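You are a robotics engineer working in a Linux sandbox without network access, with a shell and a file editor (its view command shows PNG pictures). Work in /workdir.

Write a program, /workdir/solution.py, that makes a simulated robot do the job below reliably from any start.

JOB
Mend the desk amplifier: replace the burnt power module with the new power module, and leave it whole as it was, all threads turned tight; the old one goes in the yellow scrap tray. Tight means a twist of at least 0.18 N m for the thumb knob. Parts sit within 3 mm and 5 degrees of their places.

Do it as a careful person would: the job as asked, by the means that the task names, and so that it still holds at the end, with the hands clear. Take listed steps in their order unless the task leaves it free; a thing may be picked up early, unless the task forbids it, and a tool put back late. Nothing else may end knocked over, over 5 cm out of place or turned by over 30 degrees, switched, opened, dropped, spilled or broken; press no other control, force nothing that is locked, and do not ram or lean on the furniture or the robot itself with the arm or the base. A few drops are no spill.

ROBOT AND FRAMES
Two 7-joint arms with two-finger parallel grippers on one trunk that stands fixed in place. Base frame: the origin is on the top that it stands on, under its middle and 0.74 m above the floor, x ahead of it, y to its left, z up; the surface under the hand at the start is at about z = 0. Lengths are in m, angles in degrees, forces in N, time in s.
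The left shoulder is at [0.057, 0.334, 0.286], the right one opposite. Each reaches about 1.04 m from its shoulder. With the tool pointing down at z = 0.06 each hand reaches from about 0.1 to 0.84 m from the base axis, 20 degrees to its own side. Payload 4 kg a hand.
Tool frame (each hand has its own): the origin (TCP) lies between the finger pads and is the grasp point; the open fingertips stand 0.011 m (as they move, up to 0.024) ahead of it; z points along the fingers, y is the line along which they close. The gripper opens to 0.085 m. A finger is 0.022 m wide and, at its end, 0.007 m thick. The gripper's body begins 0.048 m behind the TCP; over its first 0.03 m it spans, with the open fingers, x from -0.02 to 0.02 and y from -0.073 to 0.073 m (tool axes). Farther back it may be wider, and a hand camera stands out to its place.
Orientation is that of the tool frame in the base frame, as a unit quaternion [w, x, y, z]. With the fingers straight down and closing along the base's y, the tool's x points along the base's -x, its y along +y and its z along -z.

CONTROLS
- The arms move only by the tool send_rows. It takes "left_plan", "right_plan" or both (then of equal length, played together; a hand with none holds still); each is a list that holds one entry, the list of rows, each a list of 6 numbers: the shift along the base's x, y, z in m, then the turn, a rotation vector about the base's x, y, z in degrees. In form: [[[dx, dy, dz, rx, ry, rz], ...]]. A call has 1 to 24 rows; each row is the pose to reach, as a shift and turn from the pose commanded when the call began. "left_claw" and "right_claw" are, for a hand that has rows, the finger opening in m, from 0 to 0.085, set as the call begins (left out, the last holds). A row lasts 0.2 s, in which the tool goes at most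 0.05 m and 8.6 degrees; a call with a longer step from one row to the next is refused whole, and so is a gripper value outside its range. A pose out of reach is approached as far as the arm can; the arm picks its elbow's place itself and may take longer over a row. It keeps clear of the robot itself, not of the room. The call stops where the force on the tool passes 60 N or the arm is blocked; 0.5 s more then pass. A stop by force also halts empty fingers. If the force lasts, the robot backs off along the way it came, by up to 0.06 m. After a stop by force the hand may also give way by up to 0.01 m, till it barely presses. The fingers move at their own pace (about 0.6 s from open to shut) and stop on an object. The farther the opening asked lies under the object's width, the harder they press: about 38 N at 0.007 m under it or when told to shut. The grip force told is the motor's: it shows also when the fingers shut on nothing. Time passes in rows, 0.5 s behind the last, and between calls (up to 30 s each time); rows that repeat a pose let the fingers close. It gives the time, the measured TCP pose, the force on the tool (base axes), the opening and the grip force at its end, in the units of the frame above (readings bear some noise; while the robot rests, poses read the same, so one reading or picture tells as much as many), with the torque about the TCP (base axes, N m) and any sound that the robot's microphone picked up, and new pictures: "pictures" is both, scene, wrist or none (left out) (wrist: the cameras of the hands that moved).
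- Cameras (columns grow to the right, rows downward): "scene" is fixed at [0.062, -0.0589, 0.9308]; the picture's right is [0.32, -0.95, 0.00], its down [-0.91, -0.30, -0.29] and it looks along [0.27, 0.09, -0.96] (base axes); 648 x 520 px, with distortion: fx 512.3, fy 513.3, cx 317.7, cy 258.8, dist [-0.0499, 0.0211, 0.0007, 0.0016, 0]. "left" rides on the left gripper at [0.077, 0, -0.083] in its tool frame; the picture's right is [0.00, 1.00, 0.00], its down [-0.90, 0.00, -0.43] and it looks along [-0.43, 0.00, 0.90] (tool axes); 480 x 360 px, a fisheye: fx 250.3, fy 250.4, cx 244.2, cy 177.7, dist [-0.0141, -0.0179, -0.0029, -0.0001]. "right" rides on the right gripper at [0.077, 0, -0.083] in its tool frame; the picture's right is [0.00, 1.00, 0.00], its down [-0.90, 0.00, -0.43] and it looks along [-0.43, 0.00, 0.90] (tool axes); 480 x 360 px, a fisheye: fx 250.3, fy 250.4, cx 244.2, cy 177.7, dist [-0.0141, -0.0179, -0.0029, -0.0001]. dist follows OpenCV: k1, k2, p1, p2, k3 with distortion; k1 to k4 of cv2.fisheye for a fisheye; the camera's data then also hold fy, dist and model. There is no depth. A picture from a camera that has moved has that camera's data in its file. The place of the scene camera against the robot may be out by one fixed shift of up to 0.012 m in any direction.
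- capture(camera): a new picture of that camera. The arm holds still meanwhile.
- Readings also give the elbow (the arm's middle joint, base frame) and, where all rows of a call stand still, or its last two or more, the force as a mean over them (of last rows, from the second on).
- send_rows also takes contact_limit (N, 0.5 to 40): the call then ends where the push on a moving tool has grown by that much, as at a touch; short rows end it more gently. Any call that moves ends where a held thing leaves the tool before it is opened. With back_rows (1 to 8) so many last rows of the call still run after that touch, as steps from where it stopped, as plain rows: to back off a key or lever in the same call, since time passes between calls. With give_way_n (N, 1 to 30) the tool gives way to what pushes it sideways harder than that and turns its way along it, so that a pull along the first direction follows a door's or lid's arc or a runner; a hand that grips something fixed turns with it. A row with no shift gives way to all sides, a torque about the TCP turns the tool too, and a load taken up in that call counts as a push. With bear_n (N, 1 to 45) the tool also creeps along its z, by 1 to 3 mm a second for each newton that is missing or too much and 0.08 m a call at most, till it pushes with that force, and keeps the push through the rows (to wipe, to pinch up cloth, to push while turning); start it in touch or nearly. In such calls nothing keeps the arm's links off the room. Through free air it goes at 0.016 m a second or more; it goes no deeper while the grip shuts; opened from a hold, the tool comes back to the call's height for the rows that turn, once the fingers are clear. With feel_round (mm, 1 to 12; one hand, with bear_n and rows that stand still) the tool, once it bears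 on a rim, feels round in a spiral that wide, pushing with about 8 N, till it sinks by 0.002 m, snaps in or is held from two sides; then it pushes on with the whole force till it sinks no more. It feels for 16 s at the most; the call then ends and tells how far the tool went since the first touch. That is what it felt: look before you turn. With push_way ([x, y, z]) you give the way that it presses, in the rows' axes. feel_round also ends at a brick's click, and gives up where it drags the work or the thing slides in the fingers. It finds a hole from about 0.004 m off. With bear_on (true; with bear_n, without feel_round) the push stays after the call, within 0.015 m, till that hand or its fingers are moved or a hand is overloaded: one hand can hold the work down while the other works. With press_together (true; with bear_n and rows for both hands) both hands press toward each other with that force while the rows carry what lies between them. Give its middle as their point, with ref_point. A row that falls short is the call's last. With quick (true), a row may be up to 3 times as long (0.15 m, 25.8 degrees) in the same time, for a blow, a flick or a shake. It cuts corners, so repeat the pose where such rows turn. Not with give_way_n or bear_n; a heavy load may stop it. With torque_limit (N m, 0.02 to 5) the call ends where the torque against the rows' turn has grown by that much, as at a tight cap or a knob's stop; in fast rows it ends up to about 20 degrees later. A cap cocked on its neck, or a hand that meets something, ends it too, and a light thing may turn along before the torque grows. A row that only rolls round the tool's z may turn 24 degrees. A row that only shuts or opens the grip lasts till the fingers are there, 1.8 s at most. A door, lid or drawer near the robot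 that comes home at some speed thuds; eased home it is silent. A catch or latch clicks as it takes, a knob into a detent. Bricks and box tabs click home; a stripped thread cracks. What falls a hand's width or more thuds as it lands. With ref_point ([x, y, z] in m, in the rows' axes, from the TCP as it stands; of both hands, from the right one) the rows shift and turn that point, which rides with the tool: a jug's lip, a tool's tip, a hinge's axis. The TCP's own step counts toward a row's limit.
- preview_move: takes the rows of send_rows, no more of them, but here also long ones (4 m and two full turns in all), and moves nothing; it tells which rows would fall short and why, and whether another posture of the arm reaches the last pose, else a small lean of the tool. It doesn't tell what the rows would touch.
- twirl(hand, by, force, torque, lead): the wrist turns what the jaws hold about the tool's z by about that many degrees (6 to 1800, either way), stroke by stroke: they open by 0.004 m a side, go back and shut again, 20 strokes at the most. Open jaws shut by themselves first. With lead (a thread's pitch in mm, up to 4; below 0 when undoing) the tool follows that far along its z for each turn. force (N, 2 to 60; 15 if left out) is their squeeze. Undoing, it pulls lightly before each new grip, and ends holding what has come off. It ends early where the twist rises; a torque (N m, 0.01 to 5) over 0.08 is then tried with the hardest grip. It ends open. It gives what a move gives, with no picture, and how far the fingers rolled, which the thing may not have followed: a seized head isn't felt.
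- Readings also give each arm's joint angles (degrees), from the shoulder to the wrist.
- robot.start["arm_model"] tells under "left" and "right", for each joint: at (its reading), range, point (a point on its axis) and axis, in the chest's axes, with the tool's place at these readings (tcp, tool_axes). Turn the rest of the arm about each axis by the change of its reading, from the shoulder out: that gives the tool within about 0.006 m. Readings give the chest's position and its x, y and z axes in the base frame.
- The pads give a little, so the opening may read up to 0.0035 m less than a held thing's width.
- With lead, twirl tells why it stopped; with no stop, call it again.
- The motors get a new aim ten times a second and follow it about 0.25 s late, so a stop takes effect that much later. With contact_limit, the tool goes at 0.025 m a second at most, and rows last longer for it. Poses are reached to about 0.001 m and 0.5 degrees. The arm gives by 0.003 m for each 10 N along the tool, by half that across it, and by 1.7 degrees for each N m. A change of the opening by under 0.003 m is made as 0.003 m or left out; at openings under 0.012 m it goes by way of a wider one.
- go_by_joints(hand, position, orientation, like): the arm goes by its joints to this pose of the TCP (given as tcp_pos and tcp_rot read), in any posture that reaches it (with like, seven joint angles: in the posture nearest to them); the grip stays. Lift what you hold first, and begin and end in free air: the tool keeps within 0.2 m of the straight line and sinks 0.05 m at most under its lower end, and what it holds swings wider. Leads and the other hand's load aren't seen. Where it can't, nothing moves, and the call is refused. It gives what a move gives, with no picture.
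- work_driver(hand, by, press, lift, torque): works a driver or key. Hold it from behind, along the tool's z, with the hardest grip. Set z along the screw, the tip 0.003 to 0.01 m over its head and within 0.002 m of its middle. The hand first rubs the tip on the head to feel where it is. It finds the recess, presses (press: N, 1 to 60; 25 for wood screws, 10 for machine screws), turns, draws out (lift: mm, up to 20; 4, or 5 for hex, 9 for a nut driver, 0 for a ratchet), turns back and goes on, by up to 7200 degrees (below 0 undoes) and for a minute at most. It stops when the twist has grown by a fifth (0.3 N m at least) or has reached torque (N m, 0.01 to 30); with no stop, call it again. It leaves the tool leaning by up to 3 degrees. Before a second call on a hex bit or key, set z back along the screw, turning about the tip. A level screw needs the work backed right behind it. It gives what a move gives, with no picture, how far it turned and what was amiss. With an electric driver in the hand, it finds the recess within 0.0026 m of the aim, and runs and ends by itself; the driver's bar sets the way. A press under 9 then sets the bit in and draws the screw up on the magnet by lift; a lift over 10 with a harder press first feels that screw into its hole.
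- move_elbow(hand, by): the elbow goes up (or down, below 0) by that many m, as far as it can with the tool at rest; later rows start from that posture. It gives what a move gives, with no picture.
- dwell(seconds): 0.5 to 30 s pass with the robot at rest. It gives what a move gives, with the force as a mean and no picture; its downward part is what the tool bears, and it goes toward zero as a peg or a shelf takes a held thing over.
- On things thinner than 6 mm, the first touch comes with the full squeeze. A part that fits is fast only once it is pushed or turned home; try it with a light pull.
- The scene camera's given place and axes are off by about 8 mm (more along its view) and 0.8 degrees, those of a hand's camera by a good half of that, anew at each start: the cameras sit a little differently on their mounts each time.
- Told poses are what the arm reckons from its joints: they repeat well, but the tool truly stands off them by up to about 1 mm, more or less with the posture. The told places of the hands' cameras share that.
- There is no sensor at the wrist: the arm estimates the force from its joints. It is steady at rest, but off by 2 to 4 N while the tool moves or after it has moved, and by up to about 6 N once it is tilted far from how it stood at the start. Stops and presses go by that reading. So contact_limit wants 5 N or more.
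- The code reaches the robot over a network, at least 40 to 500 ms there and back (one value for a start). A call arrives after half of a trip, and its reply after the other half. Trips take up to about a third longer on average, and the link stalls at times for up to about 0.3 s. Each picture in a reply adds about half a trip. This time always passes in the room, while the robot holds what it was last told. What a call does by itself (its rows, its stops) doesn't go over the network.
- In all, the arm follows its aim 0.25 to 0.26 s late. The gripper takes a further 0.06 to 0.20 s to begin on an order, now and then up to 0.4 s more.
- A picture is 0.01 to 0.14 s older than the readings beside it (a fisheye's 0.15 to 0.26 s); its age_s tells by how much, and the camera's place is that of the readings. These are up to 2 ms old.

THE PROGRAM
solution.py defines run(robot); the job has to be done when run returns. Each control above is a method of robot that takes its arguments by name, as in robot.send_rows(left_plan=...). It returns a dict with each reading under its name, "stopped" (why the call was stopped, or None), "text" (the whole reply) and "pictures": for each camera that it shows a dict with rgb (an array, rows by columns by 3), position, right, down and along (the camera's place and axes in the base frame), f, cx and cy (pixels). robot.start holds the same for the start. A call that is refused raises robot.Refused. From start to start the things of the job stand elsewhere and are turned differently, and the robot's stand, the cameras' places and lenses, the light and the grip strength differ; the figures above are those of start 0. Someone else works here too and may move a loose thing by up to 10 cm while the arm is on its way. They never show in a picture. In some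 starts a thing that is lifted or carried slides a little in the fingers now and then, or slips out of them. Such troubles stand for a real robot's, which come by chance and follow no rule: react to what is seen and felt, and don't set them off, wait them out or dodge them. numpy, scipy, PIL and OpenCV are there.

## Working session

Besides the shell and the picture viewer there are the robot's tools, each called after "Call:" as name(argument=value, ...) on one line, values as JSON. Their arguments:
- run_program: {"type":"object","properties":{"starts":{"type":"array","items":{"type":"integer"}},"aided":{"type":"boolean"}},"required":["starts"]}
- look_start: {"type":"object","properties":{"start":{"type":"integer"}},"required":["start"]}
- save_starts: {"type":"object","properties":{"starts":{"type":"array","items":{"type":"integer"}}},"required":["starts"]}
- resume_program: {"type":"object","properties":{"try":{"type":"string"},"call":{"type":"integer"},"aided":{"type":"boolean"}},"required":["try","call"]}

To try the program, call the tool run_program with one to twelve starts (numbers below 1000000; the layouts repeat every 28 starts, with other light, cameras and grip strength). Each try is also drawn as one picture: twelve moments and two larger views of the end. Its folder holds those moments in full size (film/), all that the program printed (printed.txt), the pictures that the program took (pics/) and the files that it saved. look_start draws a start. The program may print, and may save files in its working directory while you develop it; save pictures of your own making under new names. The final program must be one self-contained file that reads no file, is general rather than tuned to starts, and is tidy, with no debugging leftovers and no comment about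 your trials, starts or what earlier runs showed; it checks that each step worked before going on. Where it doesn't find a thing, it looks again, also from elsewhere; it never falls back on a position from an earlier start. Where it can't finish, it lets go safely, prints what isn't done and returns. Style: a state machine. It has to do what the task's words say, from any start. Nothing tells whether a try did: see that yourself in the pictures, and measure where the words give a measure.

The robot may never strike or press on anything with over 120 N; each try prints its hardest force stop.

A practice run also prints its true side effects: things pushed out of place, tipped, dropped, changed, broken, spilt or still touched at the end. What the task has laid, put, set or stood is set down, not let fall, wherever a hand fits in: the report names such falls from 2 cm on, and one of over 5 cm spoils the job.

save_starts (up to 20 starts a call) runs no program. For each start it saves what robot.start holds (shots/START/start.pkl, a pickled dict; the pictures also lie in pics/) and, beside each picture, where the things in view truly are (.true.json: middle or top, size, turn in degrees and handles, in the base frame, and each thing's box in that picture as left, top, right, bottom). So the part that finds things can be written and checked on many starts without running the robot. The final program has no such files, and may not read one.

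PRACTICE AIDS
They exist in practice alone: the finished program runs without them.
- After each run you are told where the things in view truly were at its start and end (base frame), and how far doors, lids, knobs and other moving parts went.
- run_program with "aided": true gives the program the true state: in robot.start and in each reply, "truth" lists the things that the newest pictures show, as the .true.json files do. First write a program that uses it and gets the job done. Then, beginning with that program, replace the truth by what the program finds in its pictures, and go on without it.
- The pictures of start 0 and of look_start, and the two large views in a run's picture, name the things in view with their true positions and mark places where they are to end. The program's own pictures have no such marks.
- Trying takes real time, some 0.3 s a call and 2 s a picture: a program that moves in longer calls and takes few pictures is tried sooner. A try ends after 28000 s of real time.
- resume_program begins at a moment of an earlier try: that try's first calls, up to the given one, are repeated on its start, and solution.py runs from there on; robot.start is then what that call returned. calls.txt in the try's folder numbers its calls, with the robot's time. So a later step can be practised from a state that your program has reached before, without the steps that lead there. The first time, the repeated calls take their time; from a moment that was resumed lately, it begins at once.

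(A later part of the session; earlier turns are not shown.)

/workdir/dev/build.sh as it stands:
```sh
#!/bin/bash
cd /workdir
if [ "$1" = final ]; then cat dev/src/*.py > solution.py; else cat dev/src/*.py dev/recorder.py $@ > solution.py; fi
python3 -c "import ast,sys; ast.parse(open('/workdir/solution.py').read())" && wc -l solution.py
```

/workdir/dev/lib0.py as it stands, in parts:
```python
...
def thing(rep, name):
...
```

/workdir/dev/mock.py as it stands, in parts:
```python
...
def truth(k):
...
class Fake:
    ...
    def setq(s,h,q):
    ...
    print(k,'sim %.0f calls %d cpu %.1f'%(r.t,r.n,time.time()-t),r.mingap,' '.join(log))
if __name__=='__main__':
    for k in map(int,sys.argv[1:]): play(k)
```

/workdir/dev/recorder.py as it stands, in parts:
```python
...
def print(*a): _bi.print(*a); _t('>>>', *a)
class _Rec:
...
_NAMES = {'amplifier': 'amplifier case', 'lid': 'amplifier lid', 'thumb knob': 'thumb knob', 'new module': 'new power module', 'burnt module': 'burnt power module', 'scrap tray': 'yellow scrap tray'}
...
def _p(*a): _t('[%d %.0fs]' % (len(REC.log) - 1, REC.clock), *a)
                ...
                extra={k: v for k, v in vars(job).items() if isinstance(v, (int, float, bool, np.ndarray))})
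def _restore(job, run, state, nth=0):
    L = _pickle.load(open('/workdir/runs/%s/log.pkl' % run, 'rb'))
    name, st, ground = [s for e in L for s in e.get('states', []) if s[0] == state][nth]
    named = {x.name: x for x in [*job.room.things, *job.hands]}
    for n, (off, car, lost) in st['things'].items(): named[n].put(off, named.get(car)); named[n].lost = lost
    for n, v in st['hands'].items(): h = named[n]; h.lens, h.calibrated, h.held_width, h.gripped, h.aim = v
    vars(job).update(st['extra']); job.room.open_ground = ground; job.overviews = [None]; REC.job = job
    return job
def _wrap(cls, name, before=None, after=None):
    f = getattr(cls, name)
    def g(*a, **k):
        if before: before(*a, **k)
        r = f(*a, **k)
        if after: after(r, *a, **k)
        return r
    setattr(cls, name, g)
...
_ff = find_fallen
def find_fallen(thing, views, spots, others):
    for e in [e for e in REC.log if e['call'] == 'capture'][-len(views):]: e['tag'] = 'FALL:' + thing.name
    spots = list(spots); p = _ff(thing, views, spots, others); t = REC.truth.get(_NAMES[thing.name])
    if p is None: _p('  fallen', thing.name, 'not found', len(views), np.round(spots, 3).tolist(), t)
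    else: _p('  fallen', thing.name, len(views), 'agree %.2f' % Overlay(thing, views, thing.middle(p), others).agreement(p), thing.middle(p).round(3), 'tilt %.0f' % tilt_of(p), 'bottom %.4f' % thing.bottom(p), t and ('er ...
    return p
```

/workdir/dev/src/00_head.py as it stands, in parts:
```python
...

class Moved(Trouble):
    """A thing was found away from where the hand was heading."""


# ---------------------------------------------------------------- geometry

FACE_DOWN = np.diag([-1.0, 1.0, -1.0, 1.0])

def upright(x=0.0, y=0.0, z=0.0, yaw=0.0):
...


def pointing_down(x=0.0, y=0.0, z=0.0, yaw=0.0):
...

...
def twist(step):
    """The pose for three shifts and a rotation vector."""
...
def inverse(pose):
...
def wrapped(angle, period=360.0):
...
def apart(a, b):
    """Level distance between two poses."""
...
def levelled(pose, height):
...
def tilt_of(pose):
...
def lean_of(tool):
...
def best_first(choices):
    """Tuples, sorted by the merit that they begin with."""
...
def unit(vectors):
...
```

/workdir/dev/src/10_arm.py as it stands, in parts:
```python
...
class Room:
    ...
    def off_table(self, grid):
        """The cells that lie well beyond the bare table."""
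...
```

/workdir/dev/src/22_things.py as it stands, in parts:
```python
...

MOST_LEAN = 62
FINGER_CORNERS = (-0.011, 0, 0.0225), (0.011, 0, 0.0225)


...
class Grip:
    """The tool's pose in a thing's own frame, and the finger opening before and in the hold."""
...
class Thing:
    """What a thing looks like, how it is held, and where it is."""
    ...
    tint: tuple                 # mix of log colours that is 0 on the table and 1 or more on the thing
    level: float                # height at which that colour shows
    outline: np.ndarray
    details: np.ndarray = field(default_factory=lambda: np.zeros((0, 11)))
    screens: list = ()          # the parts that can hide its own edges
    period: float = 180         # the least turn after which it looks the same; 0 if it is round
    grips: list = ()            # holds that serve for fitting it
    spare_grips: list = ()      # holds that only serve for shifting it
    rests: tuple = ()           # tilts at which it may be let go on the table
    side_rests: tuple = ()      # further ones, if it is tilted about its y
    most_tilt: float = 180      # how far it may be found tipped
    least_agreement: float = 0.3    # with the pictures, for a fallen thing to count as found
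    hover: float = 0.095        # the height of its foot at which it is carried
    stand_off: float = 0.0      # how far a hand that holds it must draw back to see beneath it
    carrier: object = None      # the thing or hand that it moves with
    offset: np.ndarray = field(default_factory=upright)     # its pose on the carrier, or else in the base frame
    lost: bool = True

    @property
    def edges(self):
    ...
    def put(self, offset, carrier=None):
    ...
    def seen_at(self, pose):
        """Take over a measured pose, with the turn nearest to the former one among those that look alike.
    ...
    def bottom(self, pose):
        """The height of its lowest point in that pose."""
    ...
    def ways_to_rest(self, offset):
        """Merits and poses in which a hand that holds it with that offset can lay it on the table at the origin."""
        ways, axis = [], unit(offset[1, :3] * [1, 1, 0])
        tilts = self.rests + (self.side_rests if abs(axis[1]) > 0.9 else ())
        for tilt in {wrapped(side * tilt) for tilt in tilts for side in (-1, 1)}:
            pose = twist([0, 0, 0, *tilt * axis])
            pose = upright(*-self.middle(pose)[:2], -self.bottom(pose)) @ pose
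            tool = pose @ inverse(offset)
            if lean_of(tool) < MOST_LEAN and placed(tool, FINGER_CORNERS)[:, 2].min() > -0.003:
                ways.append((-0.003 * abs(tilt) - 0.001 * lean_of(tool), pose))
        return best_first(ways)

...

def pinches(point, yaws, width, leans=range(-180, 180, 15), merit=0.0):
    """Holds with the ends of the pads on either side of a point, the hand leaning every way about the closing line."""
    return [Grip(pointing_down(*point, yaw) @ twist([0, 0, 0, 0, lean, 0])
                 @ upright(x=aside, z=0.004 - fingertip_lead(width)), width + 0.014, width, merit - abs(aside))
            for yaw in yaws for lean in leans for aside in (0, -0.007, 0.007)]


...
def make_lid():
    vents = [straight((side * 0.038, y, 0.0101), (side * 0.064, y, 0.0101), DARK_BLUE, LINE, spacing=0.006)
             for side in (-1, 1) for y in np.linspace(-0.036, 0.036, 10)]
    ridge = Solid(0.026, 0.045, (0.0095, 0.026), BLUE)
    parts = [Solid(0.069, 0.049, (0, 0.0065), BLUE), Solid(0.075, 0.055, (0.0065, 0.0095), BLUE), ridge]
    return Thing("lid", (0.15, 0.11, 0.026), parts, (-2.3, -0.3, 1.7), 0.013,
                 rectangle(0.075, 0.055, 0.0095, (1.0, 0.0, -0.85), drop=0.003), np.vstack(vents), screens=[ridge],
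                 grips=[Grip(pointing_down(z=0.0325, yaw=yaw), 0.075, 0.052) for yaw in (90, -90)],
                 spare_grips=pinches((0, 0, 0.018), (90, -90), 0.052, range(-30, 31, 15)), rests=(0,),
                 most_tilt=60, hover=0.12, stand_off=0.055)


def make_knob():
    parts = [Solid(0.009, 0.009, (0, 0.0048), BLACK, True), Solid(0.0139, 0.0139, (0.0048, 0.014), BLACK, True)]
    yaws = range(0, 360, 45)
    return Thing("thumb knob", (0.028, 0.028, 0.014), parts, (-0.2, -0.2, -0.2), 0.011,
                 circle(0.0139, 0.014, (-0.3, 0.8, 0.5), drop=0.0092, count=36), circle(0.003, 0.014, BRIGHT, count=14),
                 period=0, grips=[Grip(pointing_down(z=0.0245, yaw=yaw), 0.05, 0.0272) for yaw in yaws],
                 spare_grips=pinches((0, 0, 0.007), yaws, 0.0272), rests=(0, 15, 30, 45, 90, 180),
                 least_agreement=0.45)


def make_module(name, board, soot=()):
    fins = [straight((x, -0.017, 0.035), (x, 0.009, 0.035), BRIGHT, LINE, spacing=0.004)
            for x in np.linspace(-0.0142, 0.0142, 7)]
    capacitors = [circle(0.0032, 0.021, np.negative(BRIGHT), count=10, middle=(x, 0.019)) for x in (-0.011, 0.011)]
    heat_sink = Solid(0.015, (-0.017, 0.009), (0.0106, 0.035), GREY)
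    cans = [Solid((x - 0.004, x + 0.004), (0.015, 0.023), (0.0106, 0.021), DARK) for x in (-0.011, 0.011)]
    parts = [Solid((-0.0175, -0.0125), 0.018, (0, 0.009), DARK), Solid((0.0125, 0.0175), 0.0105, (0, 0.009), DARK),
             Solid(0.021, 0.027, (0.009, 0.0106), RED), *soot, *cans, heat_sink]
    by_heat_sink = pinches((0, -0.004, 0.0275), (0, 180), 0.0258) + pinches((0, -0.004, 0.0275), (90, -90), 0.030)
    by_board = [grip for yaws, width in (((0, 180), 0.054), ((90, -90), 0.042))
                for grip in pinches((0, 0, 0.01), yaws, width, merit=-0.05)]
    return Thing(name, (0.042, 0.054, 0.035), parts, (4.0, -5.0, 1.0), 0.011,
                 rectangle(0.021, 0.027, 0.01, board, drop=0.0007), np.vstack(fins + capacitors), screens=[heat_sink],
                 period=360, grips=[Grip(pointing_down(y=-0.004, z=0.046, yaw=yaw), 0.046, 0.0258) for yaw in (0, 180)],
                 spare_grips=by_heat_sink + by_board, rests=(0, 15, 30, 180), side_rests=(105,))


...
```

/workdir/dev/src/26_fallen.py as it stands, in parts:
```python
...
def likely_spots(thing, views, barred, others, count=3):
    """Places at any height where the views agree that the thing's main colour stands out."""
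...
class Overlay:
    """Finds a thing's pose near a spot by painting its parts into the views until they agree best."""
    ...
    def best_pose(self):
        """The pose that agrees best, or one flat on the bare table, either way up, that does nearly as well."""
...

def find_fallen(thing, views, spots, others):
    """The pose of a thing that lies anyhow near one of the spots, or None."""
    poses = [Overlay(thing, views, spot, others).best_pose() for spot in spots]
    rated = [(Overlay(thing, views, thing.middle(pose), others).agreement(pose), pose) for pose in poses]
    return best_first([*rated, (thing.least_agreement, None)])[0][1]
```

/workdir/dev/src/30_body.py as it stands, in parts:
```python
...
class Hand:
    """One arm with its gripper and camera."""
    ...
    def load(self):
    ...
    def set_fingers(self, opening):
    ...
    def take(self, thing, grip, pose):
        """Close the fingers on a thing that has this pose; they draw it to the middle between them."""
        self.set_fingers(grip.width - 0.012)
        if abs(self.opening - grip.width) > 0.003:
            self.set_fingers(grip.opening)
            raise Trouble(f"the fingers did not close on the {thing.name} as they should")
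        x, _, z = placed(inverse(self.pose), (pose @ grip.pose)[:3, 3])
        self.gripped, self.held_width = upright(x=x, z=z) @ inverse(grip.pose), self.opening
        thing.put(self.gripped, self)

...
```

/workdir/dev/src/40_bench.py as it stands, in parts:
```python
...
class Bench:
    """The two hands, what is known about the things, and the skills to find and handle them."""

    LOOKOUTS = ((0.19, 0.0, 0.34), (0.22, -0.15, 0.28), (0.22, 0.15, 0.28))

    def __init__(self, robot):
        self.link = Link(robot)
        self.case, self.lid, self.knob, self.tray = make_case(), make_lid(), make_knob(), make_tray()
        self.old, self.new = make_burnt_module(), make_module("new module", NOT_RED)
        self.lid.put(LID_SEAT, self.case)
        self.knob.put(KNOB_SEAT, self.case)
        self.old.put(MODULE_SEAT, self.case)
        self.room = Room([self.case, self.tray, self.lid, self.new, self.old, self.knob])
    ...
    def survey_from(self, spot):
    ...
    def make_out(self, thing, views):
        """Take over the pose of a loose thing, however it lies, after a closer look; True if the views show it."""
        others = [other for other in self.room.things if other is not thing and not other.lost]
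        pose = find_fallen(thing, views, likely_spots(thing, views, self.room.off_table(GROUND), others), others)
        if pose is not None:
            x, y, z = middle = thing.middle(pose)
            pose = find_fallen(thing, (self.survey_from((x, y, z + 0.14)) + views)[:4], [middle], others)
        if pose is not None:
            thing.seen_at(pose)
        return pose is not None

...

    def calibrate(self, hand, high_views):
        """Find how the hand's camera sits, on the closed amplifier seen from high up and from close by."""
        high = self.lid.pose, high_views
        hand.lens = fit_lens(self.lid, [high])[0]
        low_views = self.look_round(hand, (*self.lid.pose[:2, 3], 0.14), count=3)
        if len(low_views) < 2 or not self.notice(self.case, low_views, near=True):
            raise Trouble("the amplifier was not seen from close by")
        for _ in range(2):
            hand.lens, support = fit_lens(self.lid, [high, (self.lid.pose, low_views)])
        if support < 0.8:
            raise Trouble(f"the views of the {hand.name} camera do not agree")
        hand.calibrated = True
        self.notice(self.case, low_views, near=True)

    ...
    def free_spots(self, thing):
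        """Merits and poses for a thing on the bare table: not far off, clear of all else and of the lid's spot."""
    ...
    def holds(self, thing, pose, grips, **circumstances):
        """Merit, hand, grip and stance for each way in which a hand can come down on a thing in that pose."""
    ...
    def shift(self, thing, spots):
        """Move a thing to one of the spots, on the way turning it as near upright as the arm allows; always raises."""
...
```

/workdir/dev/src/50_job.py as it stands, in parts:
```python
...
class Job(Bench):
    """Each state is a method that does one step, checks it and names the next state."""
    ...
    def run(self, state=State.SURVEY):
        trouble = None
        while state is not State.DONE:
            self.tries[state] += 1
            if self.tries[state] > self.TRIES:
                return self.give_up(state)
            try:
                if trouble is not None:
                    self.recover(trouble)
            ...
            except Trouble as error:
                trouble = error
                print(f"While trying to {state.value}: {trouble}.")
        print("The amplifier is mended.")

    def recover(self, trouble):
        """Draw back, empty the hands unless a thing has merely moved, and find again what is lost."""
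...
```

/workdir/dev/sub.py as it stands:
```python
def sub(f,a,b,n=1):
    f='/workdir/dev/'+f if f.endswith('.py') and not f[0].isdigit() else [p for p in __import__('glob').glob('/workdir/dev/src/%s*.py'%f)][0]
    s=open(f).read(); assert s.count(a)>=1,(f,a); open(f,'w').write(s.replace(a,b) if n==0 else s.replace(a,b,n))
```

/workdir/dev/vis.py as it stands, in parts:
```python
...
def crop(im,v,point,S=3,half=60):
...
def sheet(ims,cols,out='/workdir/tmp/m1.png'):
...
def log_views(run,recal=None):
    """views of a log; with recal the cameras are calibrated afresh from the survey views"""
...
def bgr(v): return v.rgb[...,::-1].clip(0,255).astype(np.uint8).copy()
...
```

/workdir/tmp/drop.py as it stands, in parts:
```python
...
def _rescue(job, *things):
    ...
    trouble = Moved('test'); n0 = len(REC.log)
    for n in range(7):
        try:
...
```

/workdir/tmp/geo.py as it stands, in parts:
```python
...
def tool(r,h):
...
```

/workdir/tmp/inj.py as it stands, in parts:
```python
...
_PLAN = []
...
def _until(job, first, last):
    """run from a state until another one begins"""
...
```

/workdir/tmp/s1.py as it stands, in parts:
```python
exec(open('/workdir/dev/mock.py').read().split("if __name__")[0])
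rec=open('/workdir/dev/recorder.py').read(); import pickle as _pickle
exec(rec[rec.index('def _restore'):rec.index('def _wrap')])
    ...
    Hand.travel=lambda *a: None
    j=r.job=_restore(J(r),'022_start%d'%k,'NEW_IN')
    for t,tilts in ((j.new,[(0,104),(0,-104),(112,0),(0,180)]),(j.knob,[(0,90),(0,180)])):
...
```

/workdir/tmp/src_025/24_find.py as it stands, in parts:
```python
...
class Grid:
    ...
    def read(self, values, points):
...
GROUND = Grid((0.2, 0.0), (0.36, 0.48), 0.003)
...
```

View /workdir/runs/031_start29/film.png

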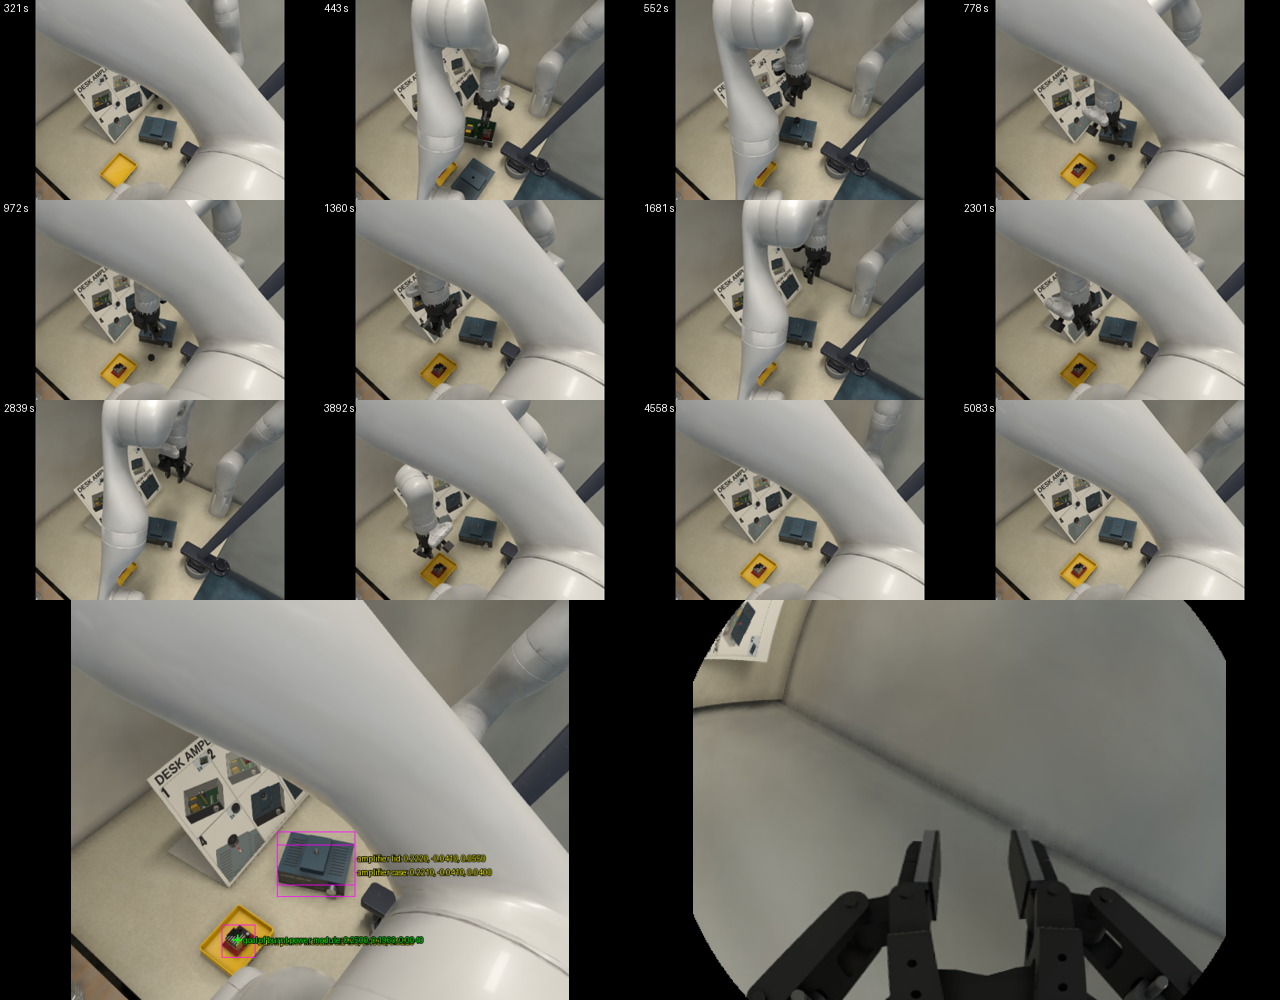

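```bash
cd /workdir && cat > tmp/a.py <<'EOF'
exec(open('/workdir/dev/sub.py').read())
sub('00', '''class Moved(Trouble):
    """A thing was found away from where the hand was heading."""
''', '''class Moved(Trouble):
    """A thing was found away from where the hand was heading."""


class Missing(Trouble):
    """A thing was not found from any lookout."""
''')
s=open('/workdir/dev/src/26_fallen.py').read()
a=s.index("def find_fallen")
s=s[:a]+'''def find_fallen(thing, views, spots, others):
    """Poses for a thing that lies anyhow near these spots, the best first; far from its last place, fewer count."""
    rated = []
    for pose in (Overlay(thing, views, spot, others).best_pose() for spot in spots):
        agreement = Overlay(thing, views, thing.middle(pose), others).agreement(pose)
        rated.append((agreement / (1 + min(apart(pose, thing.pose), 0.25)), pose))
    return [pose for merit, pose in best_first(rated) if merit > thing.least_agreement]


'''
open('/workdir/dev/src/26_fallen.py','w').write(s)
sub('22','least_agreement: float = 0.3    #','least_agreement: float = 0.28   #')
sub('22','least_agreement=0.45','least_agreement=0.38')
s=open('/workdir/dev/src/40_bench.py').read()
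a=s.index("        pose = find_fallen(thing, views, likely_spots"); b=s.index("    def calibrate")
s=s[:a]+'''        spots = likely_spots(thing, views, self.room.off_table(GROUND), others)
        for middle in map(thing.middle, find_fallen(thing, views, spots, others)):
            closer = self.survey_from(middle + [0, 0, 0.14])
            for pose in find_fallen(thing, (closer + views)[:4], [middle], others):
                thing.seen_at(pose)
                return True
        return False

    def search(self, thing):
        """Look round the place where the thing was last, then from one lookout after the other."""
        shown_in = self.make_out if thing.grips else self.notice
        x, y, _ = last = thing.pose[:3, 3]
        for spot in ((x, y, 0.2), *sorted(self.LOOKOUTS, key=lambda lookout: np.linalg.norm(lookout - last))):
            views = self.survey_from(spot)
            if views and shown_in(thing, views):
                return
        raise Missing(f"the {thing.name} is nowhere to be seen")

'''+s[b:]
open('/workdir/dev/src/40_bench.py','w').write(s)
sub('40','''    LOOKOUTS = ((0.19, 0.0, 0.34), (0.22, -0.15, 0.28), (0.22, 0.15, 0.28))
''','''    LOOKOUTS = ((0.19, 0.0, 0.34), (0.2, -0.15, 0.28), (0.2, 0.15, 0.28), (0.22, -0.3, 0.29), (0.22, 0.3, 0.29),
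                (0.06, -0.15, 0.24), (0.06, 0.15, 0.24), (0.34, -0.15, 0.3), (0.34, 0.15, 0.3))
''')
sub('50','''                print(f"While trying to {state.value}: {trouble}.")
''','''                print(f"While trying to {state.value}: {trouble}.")
                if isinstance(trouble, Missing):
                    self.tries[state] += self.TRIES // 2
''')
s=open('/workdir/dev/recorder.py').read()
a=s.index("    spots = list(spots); p = _ff")
s=s[:a]+'''    spots = list(spots); ps = _ff(thing, views, spots, others); t = REC.truth.get(_NAMES[thing.name])
    if not ps: _p('  fallen', thing.name, 'not found', len(views), np.round(spots, 3).tolist(), t and (t['centre'], t['tilt']))
    for p in ps: _p('  fallen', thing.name, len(views), 'agree %.2f' % Overlay(thing, views, thing.middle(p), others).agreement(p), thing.middle(p).round(3), 'tilt %.0f' % tilt_of(p), 'bottom %.4f' % thing.bottom(p), t and ('err', ((thing.middle(p) - t['centre']) * 1e3).round(1), 'tilt', t['tilt']))
    return ps
'''
open('/workdir/dev/recorder.py','w').write(s)
EOF
python3 tmp/a.py; awk 'length > 120 {print FILENAME": "FNR": "length}' dev/src/*.py
cat > tmp/a.py <<'EOF'
exec(open('/workdir/dev/mock.py').read().split("if __name__")[0])
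rec=open('/workdir/dev/recorder.py').read(); import pickle as _pickle
exec(rec[rec.index('def _restore'):rec.index('def _wrap')])
class REC: pass
for k in (29,35,21,16):
    r=Fake(k%28); j=r.job=_restore(Job(r),'022_start%d'%k,'KNOB_ON'); Hand.look=lambda s: 1
    for h in j.hands: r.setq(h.name,h.parked_posture)
    j.link.reply=r.st
    out=[]
    for spot in j.LOOKOUTS:
        r.mingap=np.ones(5)
        try: out.append('%d %s'%(len(j.survey_from(spot)),(r.mingap*1e3).round().astype(int)[2:]))
        except Trouble as e: out.append(str(e))
    print(k,out, GROUND.read(j.room.open_ground,np.array([0.124,0.377,0])))
EOF
python3 tmp/a.py
```

```text
29 ['4 [ 63 339 112]', '4 [ 63 279  76]', '4 [ 63 279  90]', '4 [ 30 289  54]', '4 [ 30 289  93]', '4 [ 23 239  99]', '4 [ 23 239 103]', '4 [ 63 299  35]', '4 [ 63 299  92]'] 0.003
35 ['4 [ 63 339  87]', '4 [ 63 279 156]', '4 [ 63 279  44]', '4 [ 30 289  52]', '4 [ 31 289 135]', '4 [ 23 239 118]', '4 [ 23 239 120]', '4 [ 63 299  29]', '4 [ 63 299  38]'] 0.0347721
21 ['4 [ 63 339 119]', '4 [ 63 279 155]', '4 [ 63 279  44]', '4 [ 30 289  52]', '4 [ 30 289 139]', '4 [ 22 239 111]', '4 [ 23 239 120]', '4 [ 63 299  29]', '4 [ 63 299  40]'] 0.037181396Traceback (most recent call last):
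  File "/workdir/tmp/a.py", line 6, in <module>
    r=Fake(k%28); j=r.job=_restore(Job(r),'022_start%d'%k,'KNOB_ON'); Hand.look=lambda s: 1
                          ~~~~~~~~^^^^^^^^^^^^^^^^^^^^^^^^^^^^^^^^^^
  File "<string>", line 3, in _restore
IndexError: list index out of range
```

```bash
cd /workdir && cat > tmp/a.py <<'EOF'
exec(open('/workdir/dev/sub.py').read())
sub('50','''                    self.tries[state] += self.TRIES // 2
''','''                    self.tries[state] += self.TRIES // 2        # the whole search is only made twice
''')
EOF
python3 tmp/a.py
grep -h "^105 " runs/023_start29/calls.txt; grep -h "^101 " runs/024_start29/calls.txt; grep -h "^133 \|^187 " runs/025_start33/calls.txt; grep -h "^385 " runs/031_start29/calls.txt; cat runs/025_start33/printed.txt | cut -c1-200; cat runs/023_start29/printed.txt runs/024_start29/printed.txt| cut -c1-200
```

```text
105 408.9 s capture
101 391.2 s go_by_joints
133 465.9 s capture
187 550.7 s capture
385 1042.5 s send_rows
new module from (0.0000 0.0000 0.0950) y-0.0 t0.0 (0, 0) -> (-0.0179 -0.0808 -0.0060) y-165.4 t0.0 tilt 103 [-0.006, 0.043] call 27
burnt module from (0.0400 0.0000 0.0600) y0.0 t0.0 (0, 0) -> (0.0255 -0.0020 0.0070) y6.3 t0.0 tilt 0 [0.007, 0.042] call 54
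burnt module from (0.0410 0.0010 0.0950) y0.0 t0.0 (0, 0) -> (0.0390 0.0014 0.0080) y1.3 t0.0 tilt 0 [0.008, 0.043] call 81
burnt module from (0.0400 0.0200 0.0950) y0.0 t0.0 (0, 0.02) -> (0.0159 0.0234 -0.0010) y177.3 t0.0 tilt 110 [-0.001, 0.061] call 108
thumb knob from (0.0000 0.1400 0.1600) y0.0 t0.0 -> (0.0110 0.1358 0.0000) y-135.5 t0.0 tilt 0 [0.0, 0.014] call 25
thumb knob from (0.0000 -0.1300 0.1200) y0.0 t0.0 -> (-0.0247 -0.1533 -0.0060) y-47.5 t0.0 tilt 90 [-0.006, 0.034] call 50
thumb knob from (-0.0000 0.1400 0.0950) y0.0 t0.0 (0, 0) -> (-0.0000 0.1488 0.0000) y-135.5 t0.0 tilt 0 [0.0, 0.014] call 20
thumb knob from (-0.0000 0.1400 0.0950) y180.0 t0.0 (0.06, 0) -> (-0.0079 0.1615 0.0000) y163.5 t0.0 tilt 180 [0.0, 0.014] call 47
trouble the new module slipped out of the fingers
```

```bash
cd /workdir && cat > tmp/x1.py <<'EOF'
def _run(robot):
    c = robot.start['clock']
    if abs(c - 550.7) < 2 or abs(c - 465.9) < 2:
        j = _restore(Job(robot), '022_start33', 'OLD_OUT')
        j.new.put(upright(0.142, -0.125)); j.old.put(levelled(j.old.pose, 0))
        if c < 500: j.new.lost = True; j.old.lost = True; j.new.put(upright(0.142, -0.125) @ twist([0, 0, 0.023, 0, 103, 0])); _rescue(j, j.old, j.new) if 0 else None
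        _rescue(j, j.old, j.new)
    else:
        j = _restore(Job(robot), '022_start29', 'LID_OFF')
        j.knob.put(upright(0.222, -0.171) if abs(c - 408.9) < 2 else upright(0.17, 0.09)); _rescue(j, j.knob)
EOF
sed -i '/if c < 500/d' tmp/x1.py; sed -i 's/range(7)/range(8)/; s/except Trouble as e: trouble = e; print(.  \.\.., e)/except Missing as e: print("  ..", e); return False\n        &/' tmp/drop.py; tail -12 tmp/drop.py; dev/build.sh tmp/drop.py tmp/x1.py
```

```text
def _rescue(job, *things):
    for t in things: t.lost = True
    for h in job.hands: h.aim = h.pose
    trouble = Moved('test'); n0 = len(REC.log)
    for n in range(8):
        try:
            job.recover(trouble); break
        except Missing as e: print("  ..", e); return False
        except Trouble as e: trouble = e; print('  ..', e)
    else: _bi.print('NOT RESCUED'); return False
    _bi.print('rescued', [(t.name, _err(t, t.pose)) for t in things], 'rounds', n, 'calls', len(REC.log) - n0)
    return all(_truth(t)[0]['tilt'] < 2 for t in things)
2053 solution.py
```

Call:
resume_program(try="023_start29", call=105, aided=true)

```text
start 29: the program ran to its end; ended at 466 s after 18 calls; force stops 0; side effects: none; picture: runs/032_start29/film.png
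truly, at the start (base frame, m): amplifier case middle [0.222, -0.041, 0.04], turned -159.0 degrees; amplifier lid middle [0.222, -0.041, 0.055], turned -159.0 degrees; new power module middle [0.235, -0.315, 0.018], turned -95.0 degrees; thumb knob middle [0.222, -0.042, 0.075], turned -159.0 degrees; scrap tray top [0.25, 0.195, 0.004], turned -90.0 degrees; leaflet middle [0.463, -0.091, 0.133], turned -86.0 degrees; lid middle [0.42, 0.47, 0.23], turned -70.0 degrees; yellow scrap tray middle [0.25, 0.195, 0.012], turned -90.0 degrees
truly, at the end (base frame, m): amplifier case middle [0.222, -0.041, 0.04], turned -159.0 degrees; amplifier lid middle [0.222, -0.042, 0.055], turned -159.0 degrees; new power module middle [0.235, -0.315, 0.018], turned -95.0 degrees; thumb knob middle [0.269, -0.161, 0.007], turned -70.0 degrees; scrap tray top [0.25, 0.195, 0.004], turned -90.0 degrees; leaflet middle [0.463, -0.091, 0.133], turned -86.0 degrees; yellow scrap tray middle [0.25, 0.195, 0.012], turned -90.0 degrees
rescued [('thumb knob', 'err(0.7 -0.4 0.0) 0 tilt 0')] rounds 0 calls 18
```

Call:
resume_program(try="024_start29", call=101, aided=true)

```text
start 29: the program ran to its end; ended at 444 s after 16 calls; force stops 0; side effects: none; picture: runs/033_start29/film.png
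truly, at the start (base frame, m): amplifier case middle [0.222, -0.041, 0.04], turned -159.0 degrees; amplifier lid middle [0.222, -0.041, 0.055], turned -159.0 degrees; new power module middle [0.235, -0.315, 0.018], turned -95.0 degrees; thumb knob middle [0.222, -0.042, 0.075], turned -159.0 degrees; scrap tray top [0.25, 0.195, 0.004], turned -90.0 degrees; leaflet middle [0.463, -0.091, 0.133], turned -86.0 degrees; lid middle [0.42, 0.47, 0.23], turned -70.0 degrees; yellow scrap tray middle [0.25, 0.195, 0.012], turned -90.0 degrees
truly, at the end (base frame, m): amplifier case middle [0.222, -0.041, 0.04], turned -159.0 degrees; amplifier lid middle [0.222, -0.042, 0.055], turned -159.0 degrees; new power module middle [0.235, -0.315, 0.018], turned -95.0 degrees; thumb knob middle [0.147, 0.085, 0.007], turned -158.0 degrees; scrap tray top [0.25, 0.195, 0.004], turned -90.0 degrees; yellow scrap tray middle [0.25, 0.195, 0.012], turned -90.0 degrees; leaflet middle [0.463, -0.091, 0.133], turned -86.0 degrees; mug middle [0.28, 0.48, 0.068], turned -120.0 degrees
rescued [('thumb knob', 'err(0.3 0.9 0.0) 0 tilt 0')] rounds 0 calls 16
```

Call:
resume_program(try="025_start33", call=187, aided=true)

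```text
start 33: the program ran to its end; ended at 1396 s after 207 calls; force stops 0; side effects: amp module burnt was dropped, not set down; picture: runs/034_start33/film.png
truly, at the start (base frame, m): amplifier case middle [0.19, 0.019, 0.04], turned -104.0 degrees; amplifier lid middle [0.19, 0.019, 0.055], turned -104.0 degrees; new power module middle [0.219, -0.153, 0.018], turned -98.0 degrees; thumb knob middle [0.19, 0.019, 0.075], turned -104.0 degrees; scrap tray top [0.25, 0.195, 0.004], turned -90.0 degrees; lid middle [0.42, 0.47, 0.23], turned -70.0 degrees; water bottle middle [0.42, 0.47, 0.127], turned -70.0 degrees; leaflet middle [0.468, -0.036, 0.133], turned -75.0 degrees; mug middle [0.28, 0.48, 0.068], turned -120.0 degrees; parts bin middle [0.62, 0.5, 0.083], turned -90.0 degrees; yellow scrap tray middle [0.25, 0.195, 0.012], turned -90.0 degrees; yellow mini breadboard middle [0.685, 0.53, 0.028], turned -78.0 degrees
truly, at the end (base frame, m): amplifier case middle [0.19, 0.019, 0.04], turned -104.0 degrees; amplifier lid middle [0.283, -0.264, 0.013], turned 31.0 degrees; new power module middle [0.224, -0.132, 0.018], turned 1.0 degrees; thumb knob middle [0.308, -0.035, 0.007], turned 45.0 degrees; burnt power module middle [0.209, -0.003, 0.03], turned 73.0 degrees; scrap tray top [0.25, 0.195, 0.004], turned -90.0 degrees; yellow scrap tray middle [0.25, 0.195, 0.012], turned -90.0 degrees; leaflet middle [0.468, -0.036, 0.133], turned -75.0 degrees
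  .. the new module was let go before it stood upright
  .. the new module was shifted to where it can be gripped
  .. no hand can get at the burnt module
  .. no hand can get at the burnt module
  .. no hand can get at the burnt module
  .. no hand can get at the burnt module
  .. no hand can get at the burnt module
  .. no hand can get at the burnt module
NOT RESCUED
```

```bash
cd /workdir; grep -v "track\|  load" runs/034_start33/trace.txt | cut -c1-220 | head -24; cat > tmp/a.py <<'EOF'
exec(open('/workdir/dev/vis.py').read())
V=log_views('034_start33'); S=[v for v in V if 'burnt' in v.tag and v.tool[2,3]<0.19][-4:]
sheet([crop(cv2.resize(bgr(v),None,fx=3,fy=3,interpolation=cv2.INTER_CUBIC),v,(0.209,-0.003,0.03),3,75) for v in S],4)
EOF
python3 tmp/a.py
```

```text
[0 551s]   search new module
[8 569s]   fallen new module 4 agree 0.58 [ 0.143 -0.126  0.021] tilt 102 bottom 0.0013 ('err', array([ 0.5, -1.1,  1.7]), 'tilt', 103)
[8 569s]   fallen new module 4 agree 0.61 [ 0.211 -0.007  0.029] tilt 117 bottom 0.0058 ('err', array([ 69. , 118.1,   9.8]), 'tilt', 103)
[8 569s]   fallen new module 4 agree 0.61 [ 0.211 -0.007  0.03 ] tilt 117 bottom 0.0070 ('err', array([ 68.8, 118. ,  11.1]), 'tilt', 103)
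[16 614s]   fallen new module 4 agree 0.61 [ 0.143 -0.126  0.019] tilt 103 bottom 0.0003 ('err', array([ 0.6, -0.6,  0.3]), 'tilt', 103)
[16 614s]   search burnt module
[24 641s]   fallen burnt module 4 agree 0.60 [ 0.211 -0.005  0.03 ] tilt 111 bottom 0.0074 ('err', array([ 1.5, -1.6,  0.3]), 'tilt', 110)
[24 641s]   fallen burnt module 4 agree 0.59 [ 0.211 -0.005  0.03 ] tilt 113 bottom 0.0080 ('err', array([ 1.8, -1.7,  0. ]), 'tilt', 110)
[32 688s]   fallen burnt module 4 agree 0.61 [ 0.211 -0.004  0.03 ] tilt 112 bottom 0.0078 ('err', array([ 2. , -1.1, -0.3]), 'tilt', 110)
[32 688s]   pick new module left (0.1412 -0.1086 0.0232) y-85.2 t77.0 err(-16.4 0.6 29.2) 178 tilt 103 grip (-0.0188 -0.0040 0.0345) y-0.0 t90.0 lean 13 w26 gap 0.008
[42 720s]   set_down new module (0.0893 -0.0996 0.0236) y-29.9 t75.0 tilt 105 lean 12
[45 728s]   contact 8 z 0.0341 load z 0.0240 [-0.5, -1.3, 2.9]
>>>   .. the new module was let go before it stood upright
[47 732s]   search new module
[55 750s]   fallen new module 4 agree 0.60 [ 0.103 -0.109  0.02 ] tilt 102 bottom 0.0007 ('err', array([-0.4, -1.8,  1.1]), 'tilt', 103)
[55 750s]   fallen new module 4 agree 0.45 [ 0.102 -0.109  0.021] tilt 103 bottom 0.0017 ('err', array([-1.1, -1.8,  2.2]), 'tilt', 103)
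[63 788s]   fallen new module 4 agree 0.59 [ 0.102 -0.109  0.02 ] tilt 103 bottom 0.0007 ('err', array([-0.5, -1.8,  1.1]), 'tilt', 103)
[63 788s]   search burnt module
[71 815s]   fallen burnt module 4 agree 0.59 [ 0.21  -0.004  0.031] tilt 109 bottom 0.0066 ('err', array([ 0.8, -1.2,  0.6]), 'tilt', 110)
[71 815s]   fallen burnt module 4 agree 0.58 [ 0.21  -0.005  0.03 ] tilt 111 bottom 0.0071 ('err', array([ 1.3, -1.7,  0.2]), 'tilt', 110)
[71 815s]   fallen burnt module 4 agree 0.39 [ 0.211 -0.005  0.029] tilt 108 bottom 0.0006 ('err', array([ 2.1, -2.1, -0.8]), 'tilt', 110)
[79 859s]   fallen burnt module 4 agree 0.61 [ 0.21  -0.005  0.029] tilt 112 bottom 0.0068 ('err', array([ 1.2, -1.7, -0.5]), 'tilt', 110)
[79 859s]   pick new module left (0.0875 -0.1007 0.0240) y-28.5 t77.1 err(-16.7 -1.8 30.0) 179 tilt 103 grip (-0.0083 -0.0040 0.0457) y-0.0 t45.0 lean 58 w26 gap 0.008
[89 894s]   set_down new module (0.2240 -0.1320 0.0000) y-0.0 t0.0 tilt 0 lean 42
```

View /workdir/tmp/m1.png

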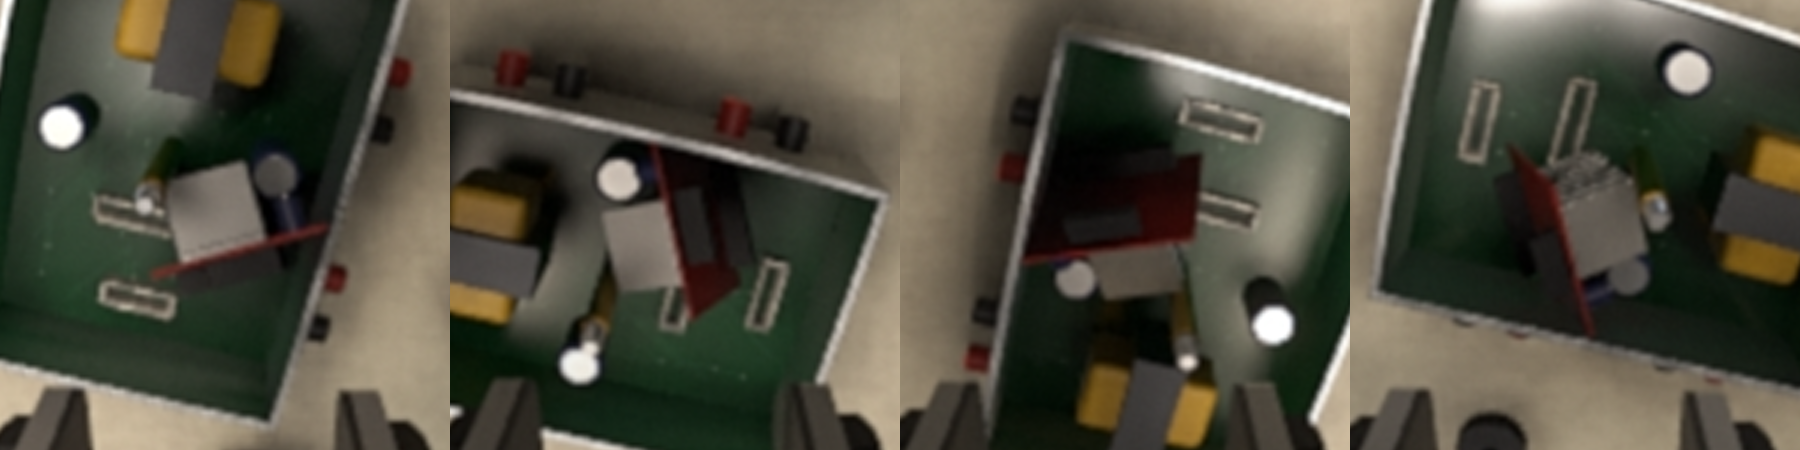

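```bash
cd /workdir && cat > tmp/a.py <<'EOF'
exec(open('/workdir/dev/sub.py').read())
sub('22', '''        ways, axis = [], unit(offset[1, :3] * [1, 1, 0])
        tilts = self.rests + (self.side_rests if abs(axis[1]) > 0.9 else ())
        for tilt in {wrapped(side * tilt) for tilt in tilts for side in (-1, 1)}:
            pose = twist([0, 0, 0, *tilt * axis])
''', '''        closing, ways = unit(offset[1, :3] * [1, 1, 0]), []
        for tilt, axis in [(tilt, closing) for tilt in self.rests] + [(tilt, ALONG_Y) for tilt in self.side_rests]:
            pose = twist([0, 0, 0, *tilt * axis])
''')
sub('22', '''    rests: tuple = ()           # tilts at which it may be let go on the table
    side_rests: tuple = ()      # further ones, if it is tilted about its y
''', '''    rests: tuple = (0,)         # tilts about the fingers' closing line at which it may be let go on the table
    side_rests: tuple = ()      # such tilts about its own y
''')
sub('22', '''MOST_LEAN = 62
''', '''MOST_LEAN = 62
ALONG_Y = np.array([0.0, 1.0, 0.0])
''')
sub('22', '''def pinches(point, yaws, width, leans=range(-180, 180, 15), merit=0.0):
    """Holds with the ends of the pads on either side of a point, the hand leaning every way about the closing line."""
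    return [Grip(pointing_down(*point, yaw) @ twist([0, 0, 0, 0, lean, 0])
''', '''ACROSS_X, ACROSS_Y, ACROSS_Z = [(0, 0, 90), (0, 0, -90)], [(0, 0, 0), (0, 0, 180)], [(90, 0, 0), (-90, 0, 0)]


def pinches(point, turns, width, leans=range(-180, 180, 15), merit=0.0):
    """Holds with the ends of the pads on either side of a point, the hand leaning every way about the closing line."""
    return [Grip(twist([*point, *turn]) @ FACE_DOWN @ twist([0, 0, 0, 0, lean, 0])
''')
sub('22', 'for yaw in yaws for lean in leans', 'for turn in turns for lean in leans')
sub('22', '''pinches((0, 0, 0.018), (90, -90), 0.052, range(-30, 31, 15)), rests=(0,),''', '''pinches((0, 0, 0.018), ACROSS_X, 0.052, range(-30, 31, 15)),''')
sub('22', '''pinches((0, 0, 0.007), yaws, 0.0272), rests=(0, 15, 30, 45, 90, 180),
                 least_agreement=0.38)''', '''pinches((0, 0, 0.007), [(0, 0, yaw) for yaw in yaws], 0.0272),
                 rests=(*range(-45, 46, 15), -90, 90, 180), least_agreement=0.38)''')
s=open('/workdir/dev/src/22_things.py').read()
a=s.index("    by_heat_sink = "); b=s.index("    return Thing(name, (0.042")
s=s[:a]+'''    spare_grips = pinches((0, -0.004, 0.0275), ACROSS_Y, 0.0258) + pinches((0, -0.004, 0.0275), ACROSS_X, 0.030)
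    for point, turns, width in (((0, 0, 0.01), ACROSS_Y, 0.054), ((0, 0, 0.01), ACROSS_X, 0.042),
                                *(((x, -0.004, 0.0175), ACROSS_Z, 0.035) for x in (-0.011, 0.011)),
                                *(((x, -0.025, 0.0098), ACROSS_Z, 0.0016) for x in (-0.014, 0.014))):
        spare_grips += pinches(point, turns, width, merit=-0.05)
'''+s[b:]
open('/workdir/dev/src/22_things.py','w').write(s)
sub('22', 'spare_grips=by_heat_sink + by_board, rests=(0, 15, 30, 180), side_rests=(105,))', 'spare_grips=spare_grips, rests=(*range(-30, 31, 15), 180), side_rests=(-105, 105))')
sub('30', 'self.set_fingers(grip.width - 0.012)', 'self.set_fingers(max(grip.width - 0.012, 0.0))')
EOF
python3 tmp/a.py; awk 'length > 120 {print FILENAME": "FNR": "length}' dev/src/*.py
cat > tmp/a.py <<'EOF'
exec(open('/workdir/dev/mock.py').read().split("if __name__")[0])
rec=open('/workdir/dev/recorder.py').read(); import pickle as _pickle
exec(rec[rec.index('def _restore'):rec.index('def _wrap')])
class REC: pass
r=Fake(5); j=r.job=_restore(Job(r),'022_start33','OLD_OUT')
L=pickle.load(open('runs/034_start33/log.pkl','rb')); P=[]
for e in L:
    if e.get('job'):
        off,car,lost=e['job']['things']['burnt module']
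        if not lost and not any(np.allclose(off,p) for p in P): P.append(off)
for p in P[:5]:
    j.old.put(p); t0=time.time()
    H=best_first(j.holds(j.old,p,j.old.spare_grips,closely=True))
    print(j.old.middle(p),'%.0fs'%(time.time()-t0),[(round(m,3),h.name[0],g.width,round(lean_of(p@g.pose)),round(s.gap,4),len(j.old.ways_to_rest(inverse(g.pose)))) for m,h,g,s in H[:6]],len(H))
EOF
python3 tmp/a.py
```

```text
[ 0.211 -0.004  0.03 ] 3s [(np.float64(0.072), 'r', 0.035, 22, np.float64(0.0062), 1), (np.float64(0.066), 'r', 0.0016, 22, np.float64(0.0083), 1), (np.float64(0.065), 'r', 0.035, 28, np.float64(0.0074), 1), (np.float64(0.062), 'r', 0.035, 22, np.float64(0.0062), 1), (np.float64(0.057), 'r', 0.0016, 28, np.float64(0.0094), 1), (np.float64(0.041), 'r', 0.035, 28, np.float64(0.0074), 1)] 11
[ 0.21  -0.005  0.029] 2s [(np.float64(0.071), 'r', 0.0016, 22, np.float64(0.0083), 1), (np.float64(0.064), 'r', 0.035, 26, np.float64(0.007), 1), (np.float64(0.062), 'r', 0.0016, 26, np.float64(0.0094), 1), (np.float64(0.047), 'r', 0.035, 26, np.float64(0.007), 1), (np.float64(0.046), 'l', 0.0016, 22, np.float64(0.0083), 1), (np.float64(0.037), 'r', 0.0016, 22, np.float64(0.007), 1)] 11
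[ 0.211 -0.005  0.029] 2s [(np.float64(0.071), 'r', 0.0016, 22, np.float64(0.0083), 1), (np.float64(0.063), 'r', 0.035, 27, np.float64(0.0068), 1), (np.float64(0.062), 'r', 0.0016, 27, np.float64(0.0094), 1), (np.float64(0.047), 'r', 0.035, 27, np.float64(0.0068), 1), (np.float64(0.044), 'l', 0.0016, 22, np.float64(0.0083), 1), (np.float64(0.038), 'r', 0.0016, 22, np.float64(0.0071), 1)] 11
[ 0.211 -0.005  0.03 ] 3s [(np.float64(0.075), 'r', 0.035, 22, np.float64(0.0061), 1), (np.float64(0.07), 'r', 0.0016, 22, np.float64(0.0083), 1), (np.float64(0.064), 'r', 0.035, 27, np.float64(0.0069), 1), (np.float64(0.062), 'r', 0.035, 22, np.float64(0.0061), 1), (np.float64(0.062), 'r', 0.0016, 27, np.float64(0.0094), 1), (np.float64(0.046), 'r', 0.035, 27, np.float64(0.0069), 1)] 15
[ 0.21  -0.005  0.031] 3s [(np.float64(0.077), 'r', 0.035, 22, np.float64(0.0066), 1), (np.float64(0.071), 'r', 0.0016, 22, np.float64(0.0083), 1), (np.float64(0.064), 'r', 0.0016, 26, np.float64(0.0094), 1), (np.float64(0.064), 'r', 0.035, 22, np.float64(0.0066), 1), (np.float64(0.062), 'r', 0.035, 26, np.float64(0.0065), 1), (np.float64(0.047), 'r', 0.035, 26, np.float64(0.0065), 1)] 14
```

```bash
cd /workdir && cat > tmp/x1.py <<'EOF'
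def _tip(j, thing, tilt):
    """lay the thing down tipped"""
    rests = thing.rests; thing.rests = (tilt,)
    try: j.shift(thing, j.free_spots(thing))
    except Trouble as e: print('tipped:', e)
    thing.rests = rests
def _run(robot):
    c = robot.start['clock']
    if abs(c - 550.7) < 2:
        j = _restore(Job(robot), '022_start33', 'OLD_OUT')
        j.new.put(upright(0.142, -0.125)); j.old.put(levelled(j.old.pose, 0))
        if _rescue(j, j.old):
            _PLAN[:] = [('OLD_OUT', 'travel', 1.0), ('OLD_OUT', 'down', 0.03)]
            _until(j, 'OLD_OUT', 'NEW_IN')
    else:
        j = _restore(Job(robot), '022_start29', 'LID_OFF')
        _tip(j, j.knob, 90); j.search(j.knob); _tip(j, j.knob, 180)
        _rescue(j, j.knob)
EOF
dev/build.sh tmp/drop.py tmp/inj.py tmp/x1.py
```

```text
2106 solution.py
```

Call:
resume_program(try="025_start33", call=187, aided=true)

```text
start 33: the program ran to its end; ended at 762 s after 60 calls; force stops 0; side effects: amp module burnt is still touched; picture: runs/035_start33/film.png
truly, at the start (base frame, m): amplifier case middle [0.19, 0.019, 0.04], turned -104.0 degrees; amplifier lid middle [0.19, 0.019, 0.055], turned -104.0 degrees; new power module middle [0.219, -0.153, 0.018], turned -98.0 degrees; thumb knob middle [0.19, 0.019, 0.075], turned -104.0 degrees; scrap tray top [0.25, 0.195, 0.004], turned -90.0 degrees; lid middle [0.42, 0.47, 0.23], turned -70.0 degrees; water bottle middle [0.42, 0.47, 0.127], turned -70.0 degrees; leaflet middle [0.468, -0.036, 0.133], turned -75.0 degrees; mug middle [0.28, 0.48, 0.068], turned -120.0 degrees; parts bin middle [0.62, 0.5, 0.083], turned -90.0 degrees; yellow scrap tray middle [0.25, 0.195, 0.012], turned -90.0 degrees; yellow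 mini breadboard middle [0.685, 0.53, 0.028], turned -78.0 degrees
truly, at the end (base frame, m): amplifier case middle [0.19, 0.019, 0.04], turned -104.0 degrees; amplifier lid middle [0.283, -0.264, 0.013], turned 31.0 degrees; new power module middle [0.142, -0.125, 0.019], turned 97.0 degrees; thumb knob middle [0.308, -0.035, 0.007], turned 45.0 degrees; burnt power module middle [0.271, -0.118, 0.114], turned 36.0 degrees; scrap tray top [0.25, 0.195, 0.004], turned -90.0 degrees; leaflet middle [0.468, -0.036, 0.133], turned -75.0 degrees; yellow scrap tray middle [0.25, 0.195, 0.012], turned -90.0 degrees
  .. the burnt module was let go before it stood upright
  .. the left arm has no free way
  .. the left arm has no free way
  .. the left arm has no free way
  .. the left arm has no free way
  .. the left arm has no free way
  .. the left arm has no free way
  .. the left arm has no free way
NOT RESCUED
```

Call:
resume_program(try="022_start29", call=55, aided=true)

```text
start 29: the program ran to its end; ended at 588 s after 88 calls; force stops 0; side effects: none; picture: runs/036_start29/film.png
truly, at the start (base frame, m): amplifier case middle [0.222, -0.041, 0.04], turned -159.0 degrees; amplifier lid middle [0.222, -0.041, 0.055], turned -159.0 degrees; new power module middle [0.235, -0.315, 0.018], turned -95.0 degrees; thumb knob middle [0.222, -0.042, 0.075], turned -159.0 degrees; scrap tray top [0.25, 0.195, 0.004], turned -90.0 degrees; leaflet middle [0.463, -0.091, 0.133], turned -86.0 degrees; lid middle [0.42, 0.47, 0.23], turned -70.0 degrees; yellow scrap tray middle [0.25, 0.195, 0.012], turned -90.0 degrees
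truly, at the end (base frame, m): amplifier case middle [0.222, -0.041, 0.04], turned -159.0 degrees; amplifier lid middle [0.222, -0.042, 0.055], turned -159.0 degrees; new power module middle [0.235, -0.315, 0.018], turned -95.0 degrees; thumb knob middle [0.277, -0.168, 0.007], turned -44.0 degrees; leaflet middle [0.463, -0.091, 0.133], turned -86.0 degrees; yellow scrap tray middle [0.25, 0.195, 0.012], turned -90.0 degrees
tipped: the thumb knob was let go before it stood upright
tipped: no hand can get at the thumb knob
  .. the thumb knob was shifted to where it can be gripped
rescued [('thumb knob', 'err(0.5 0.0 0.0) -0 tilt 0')] rounds 1 calls 49
```

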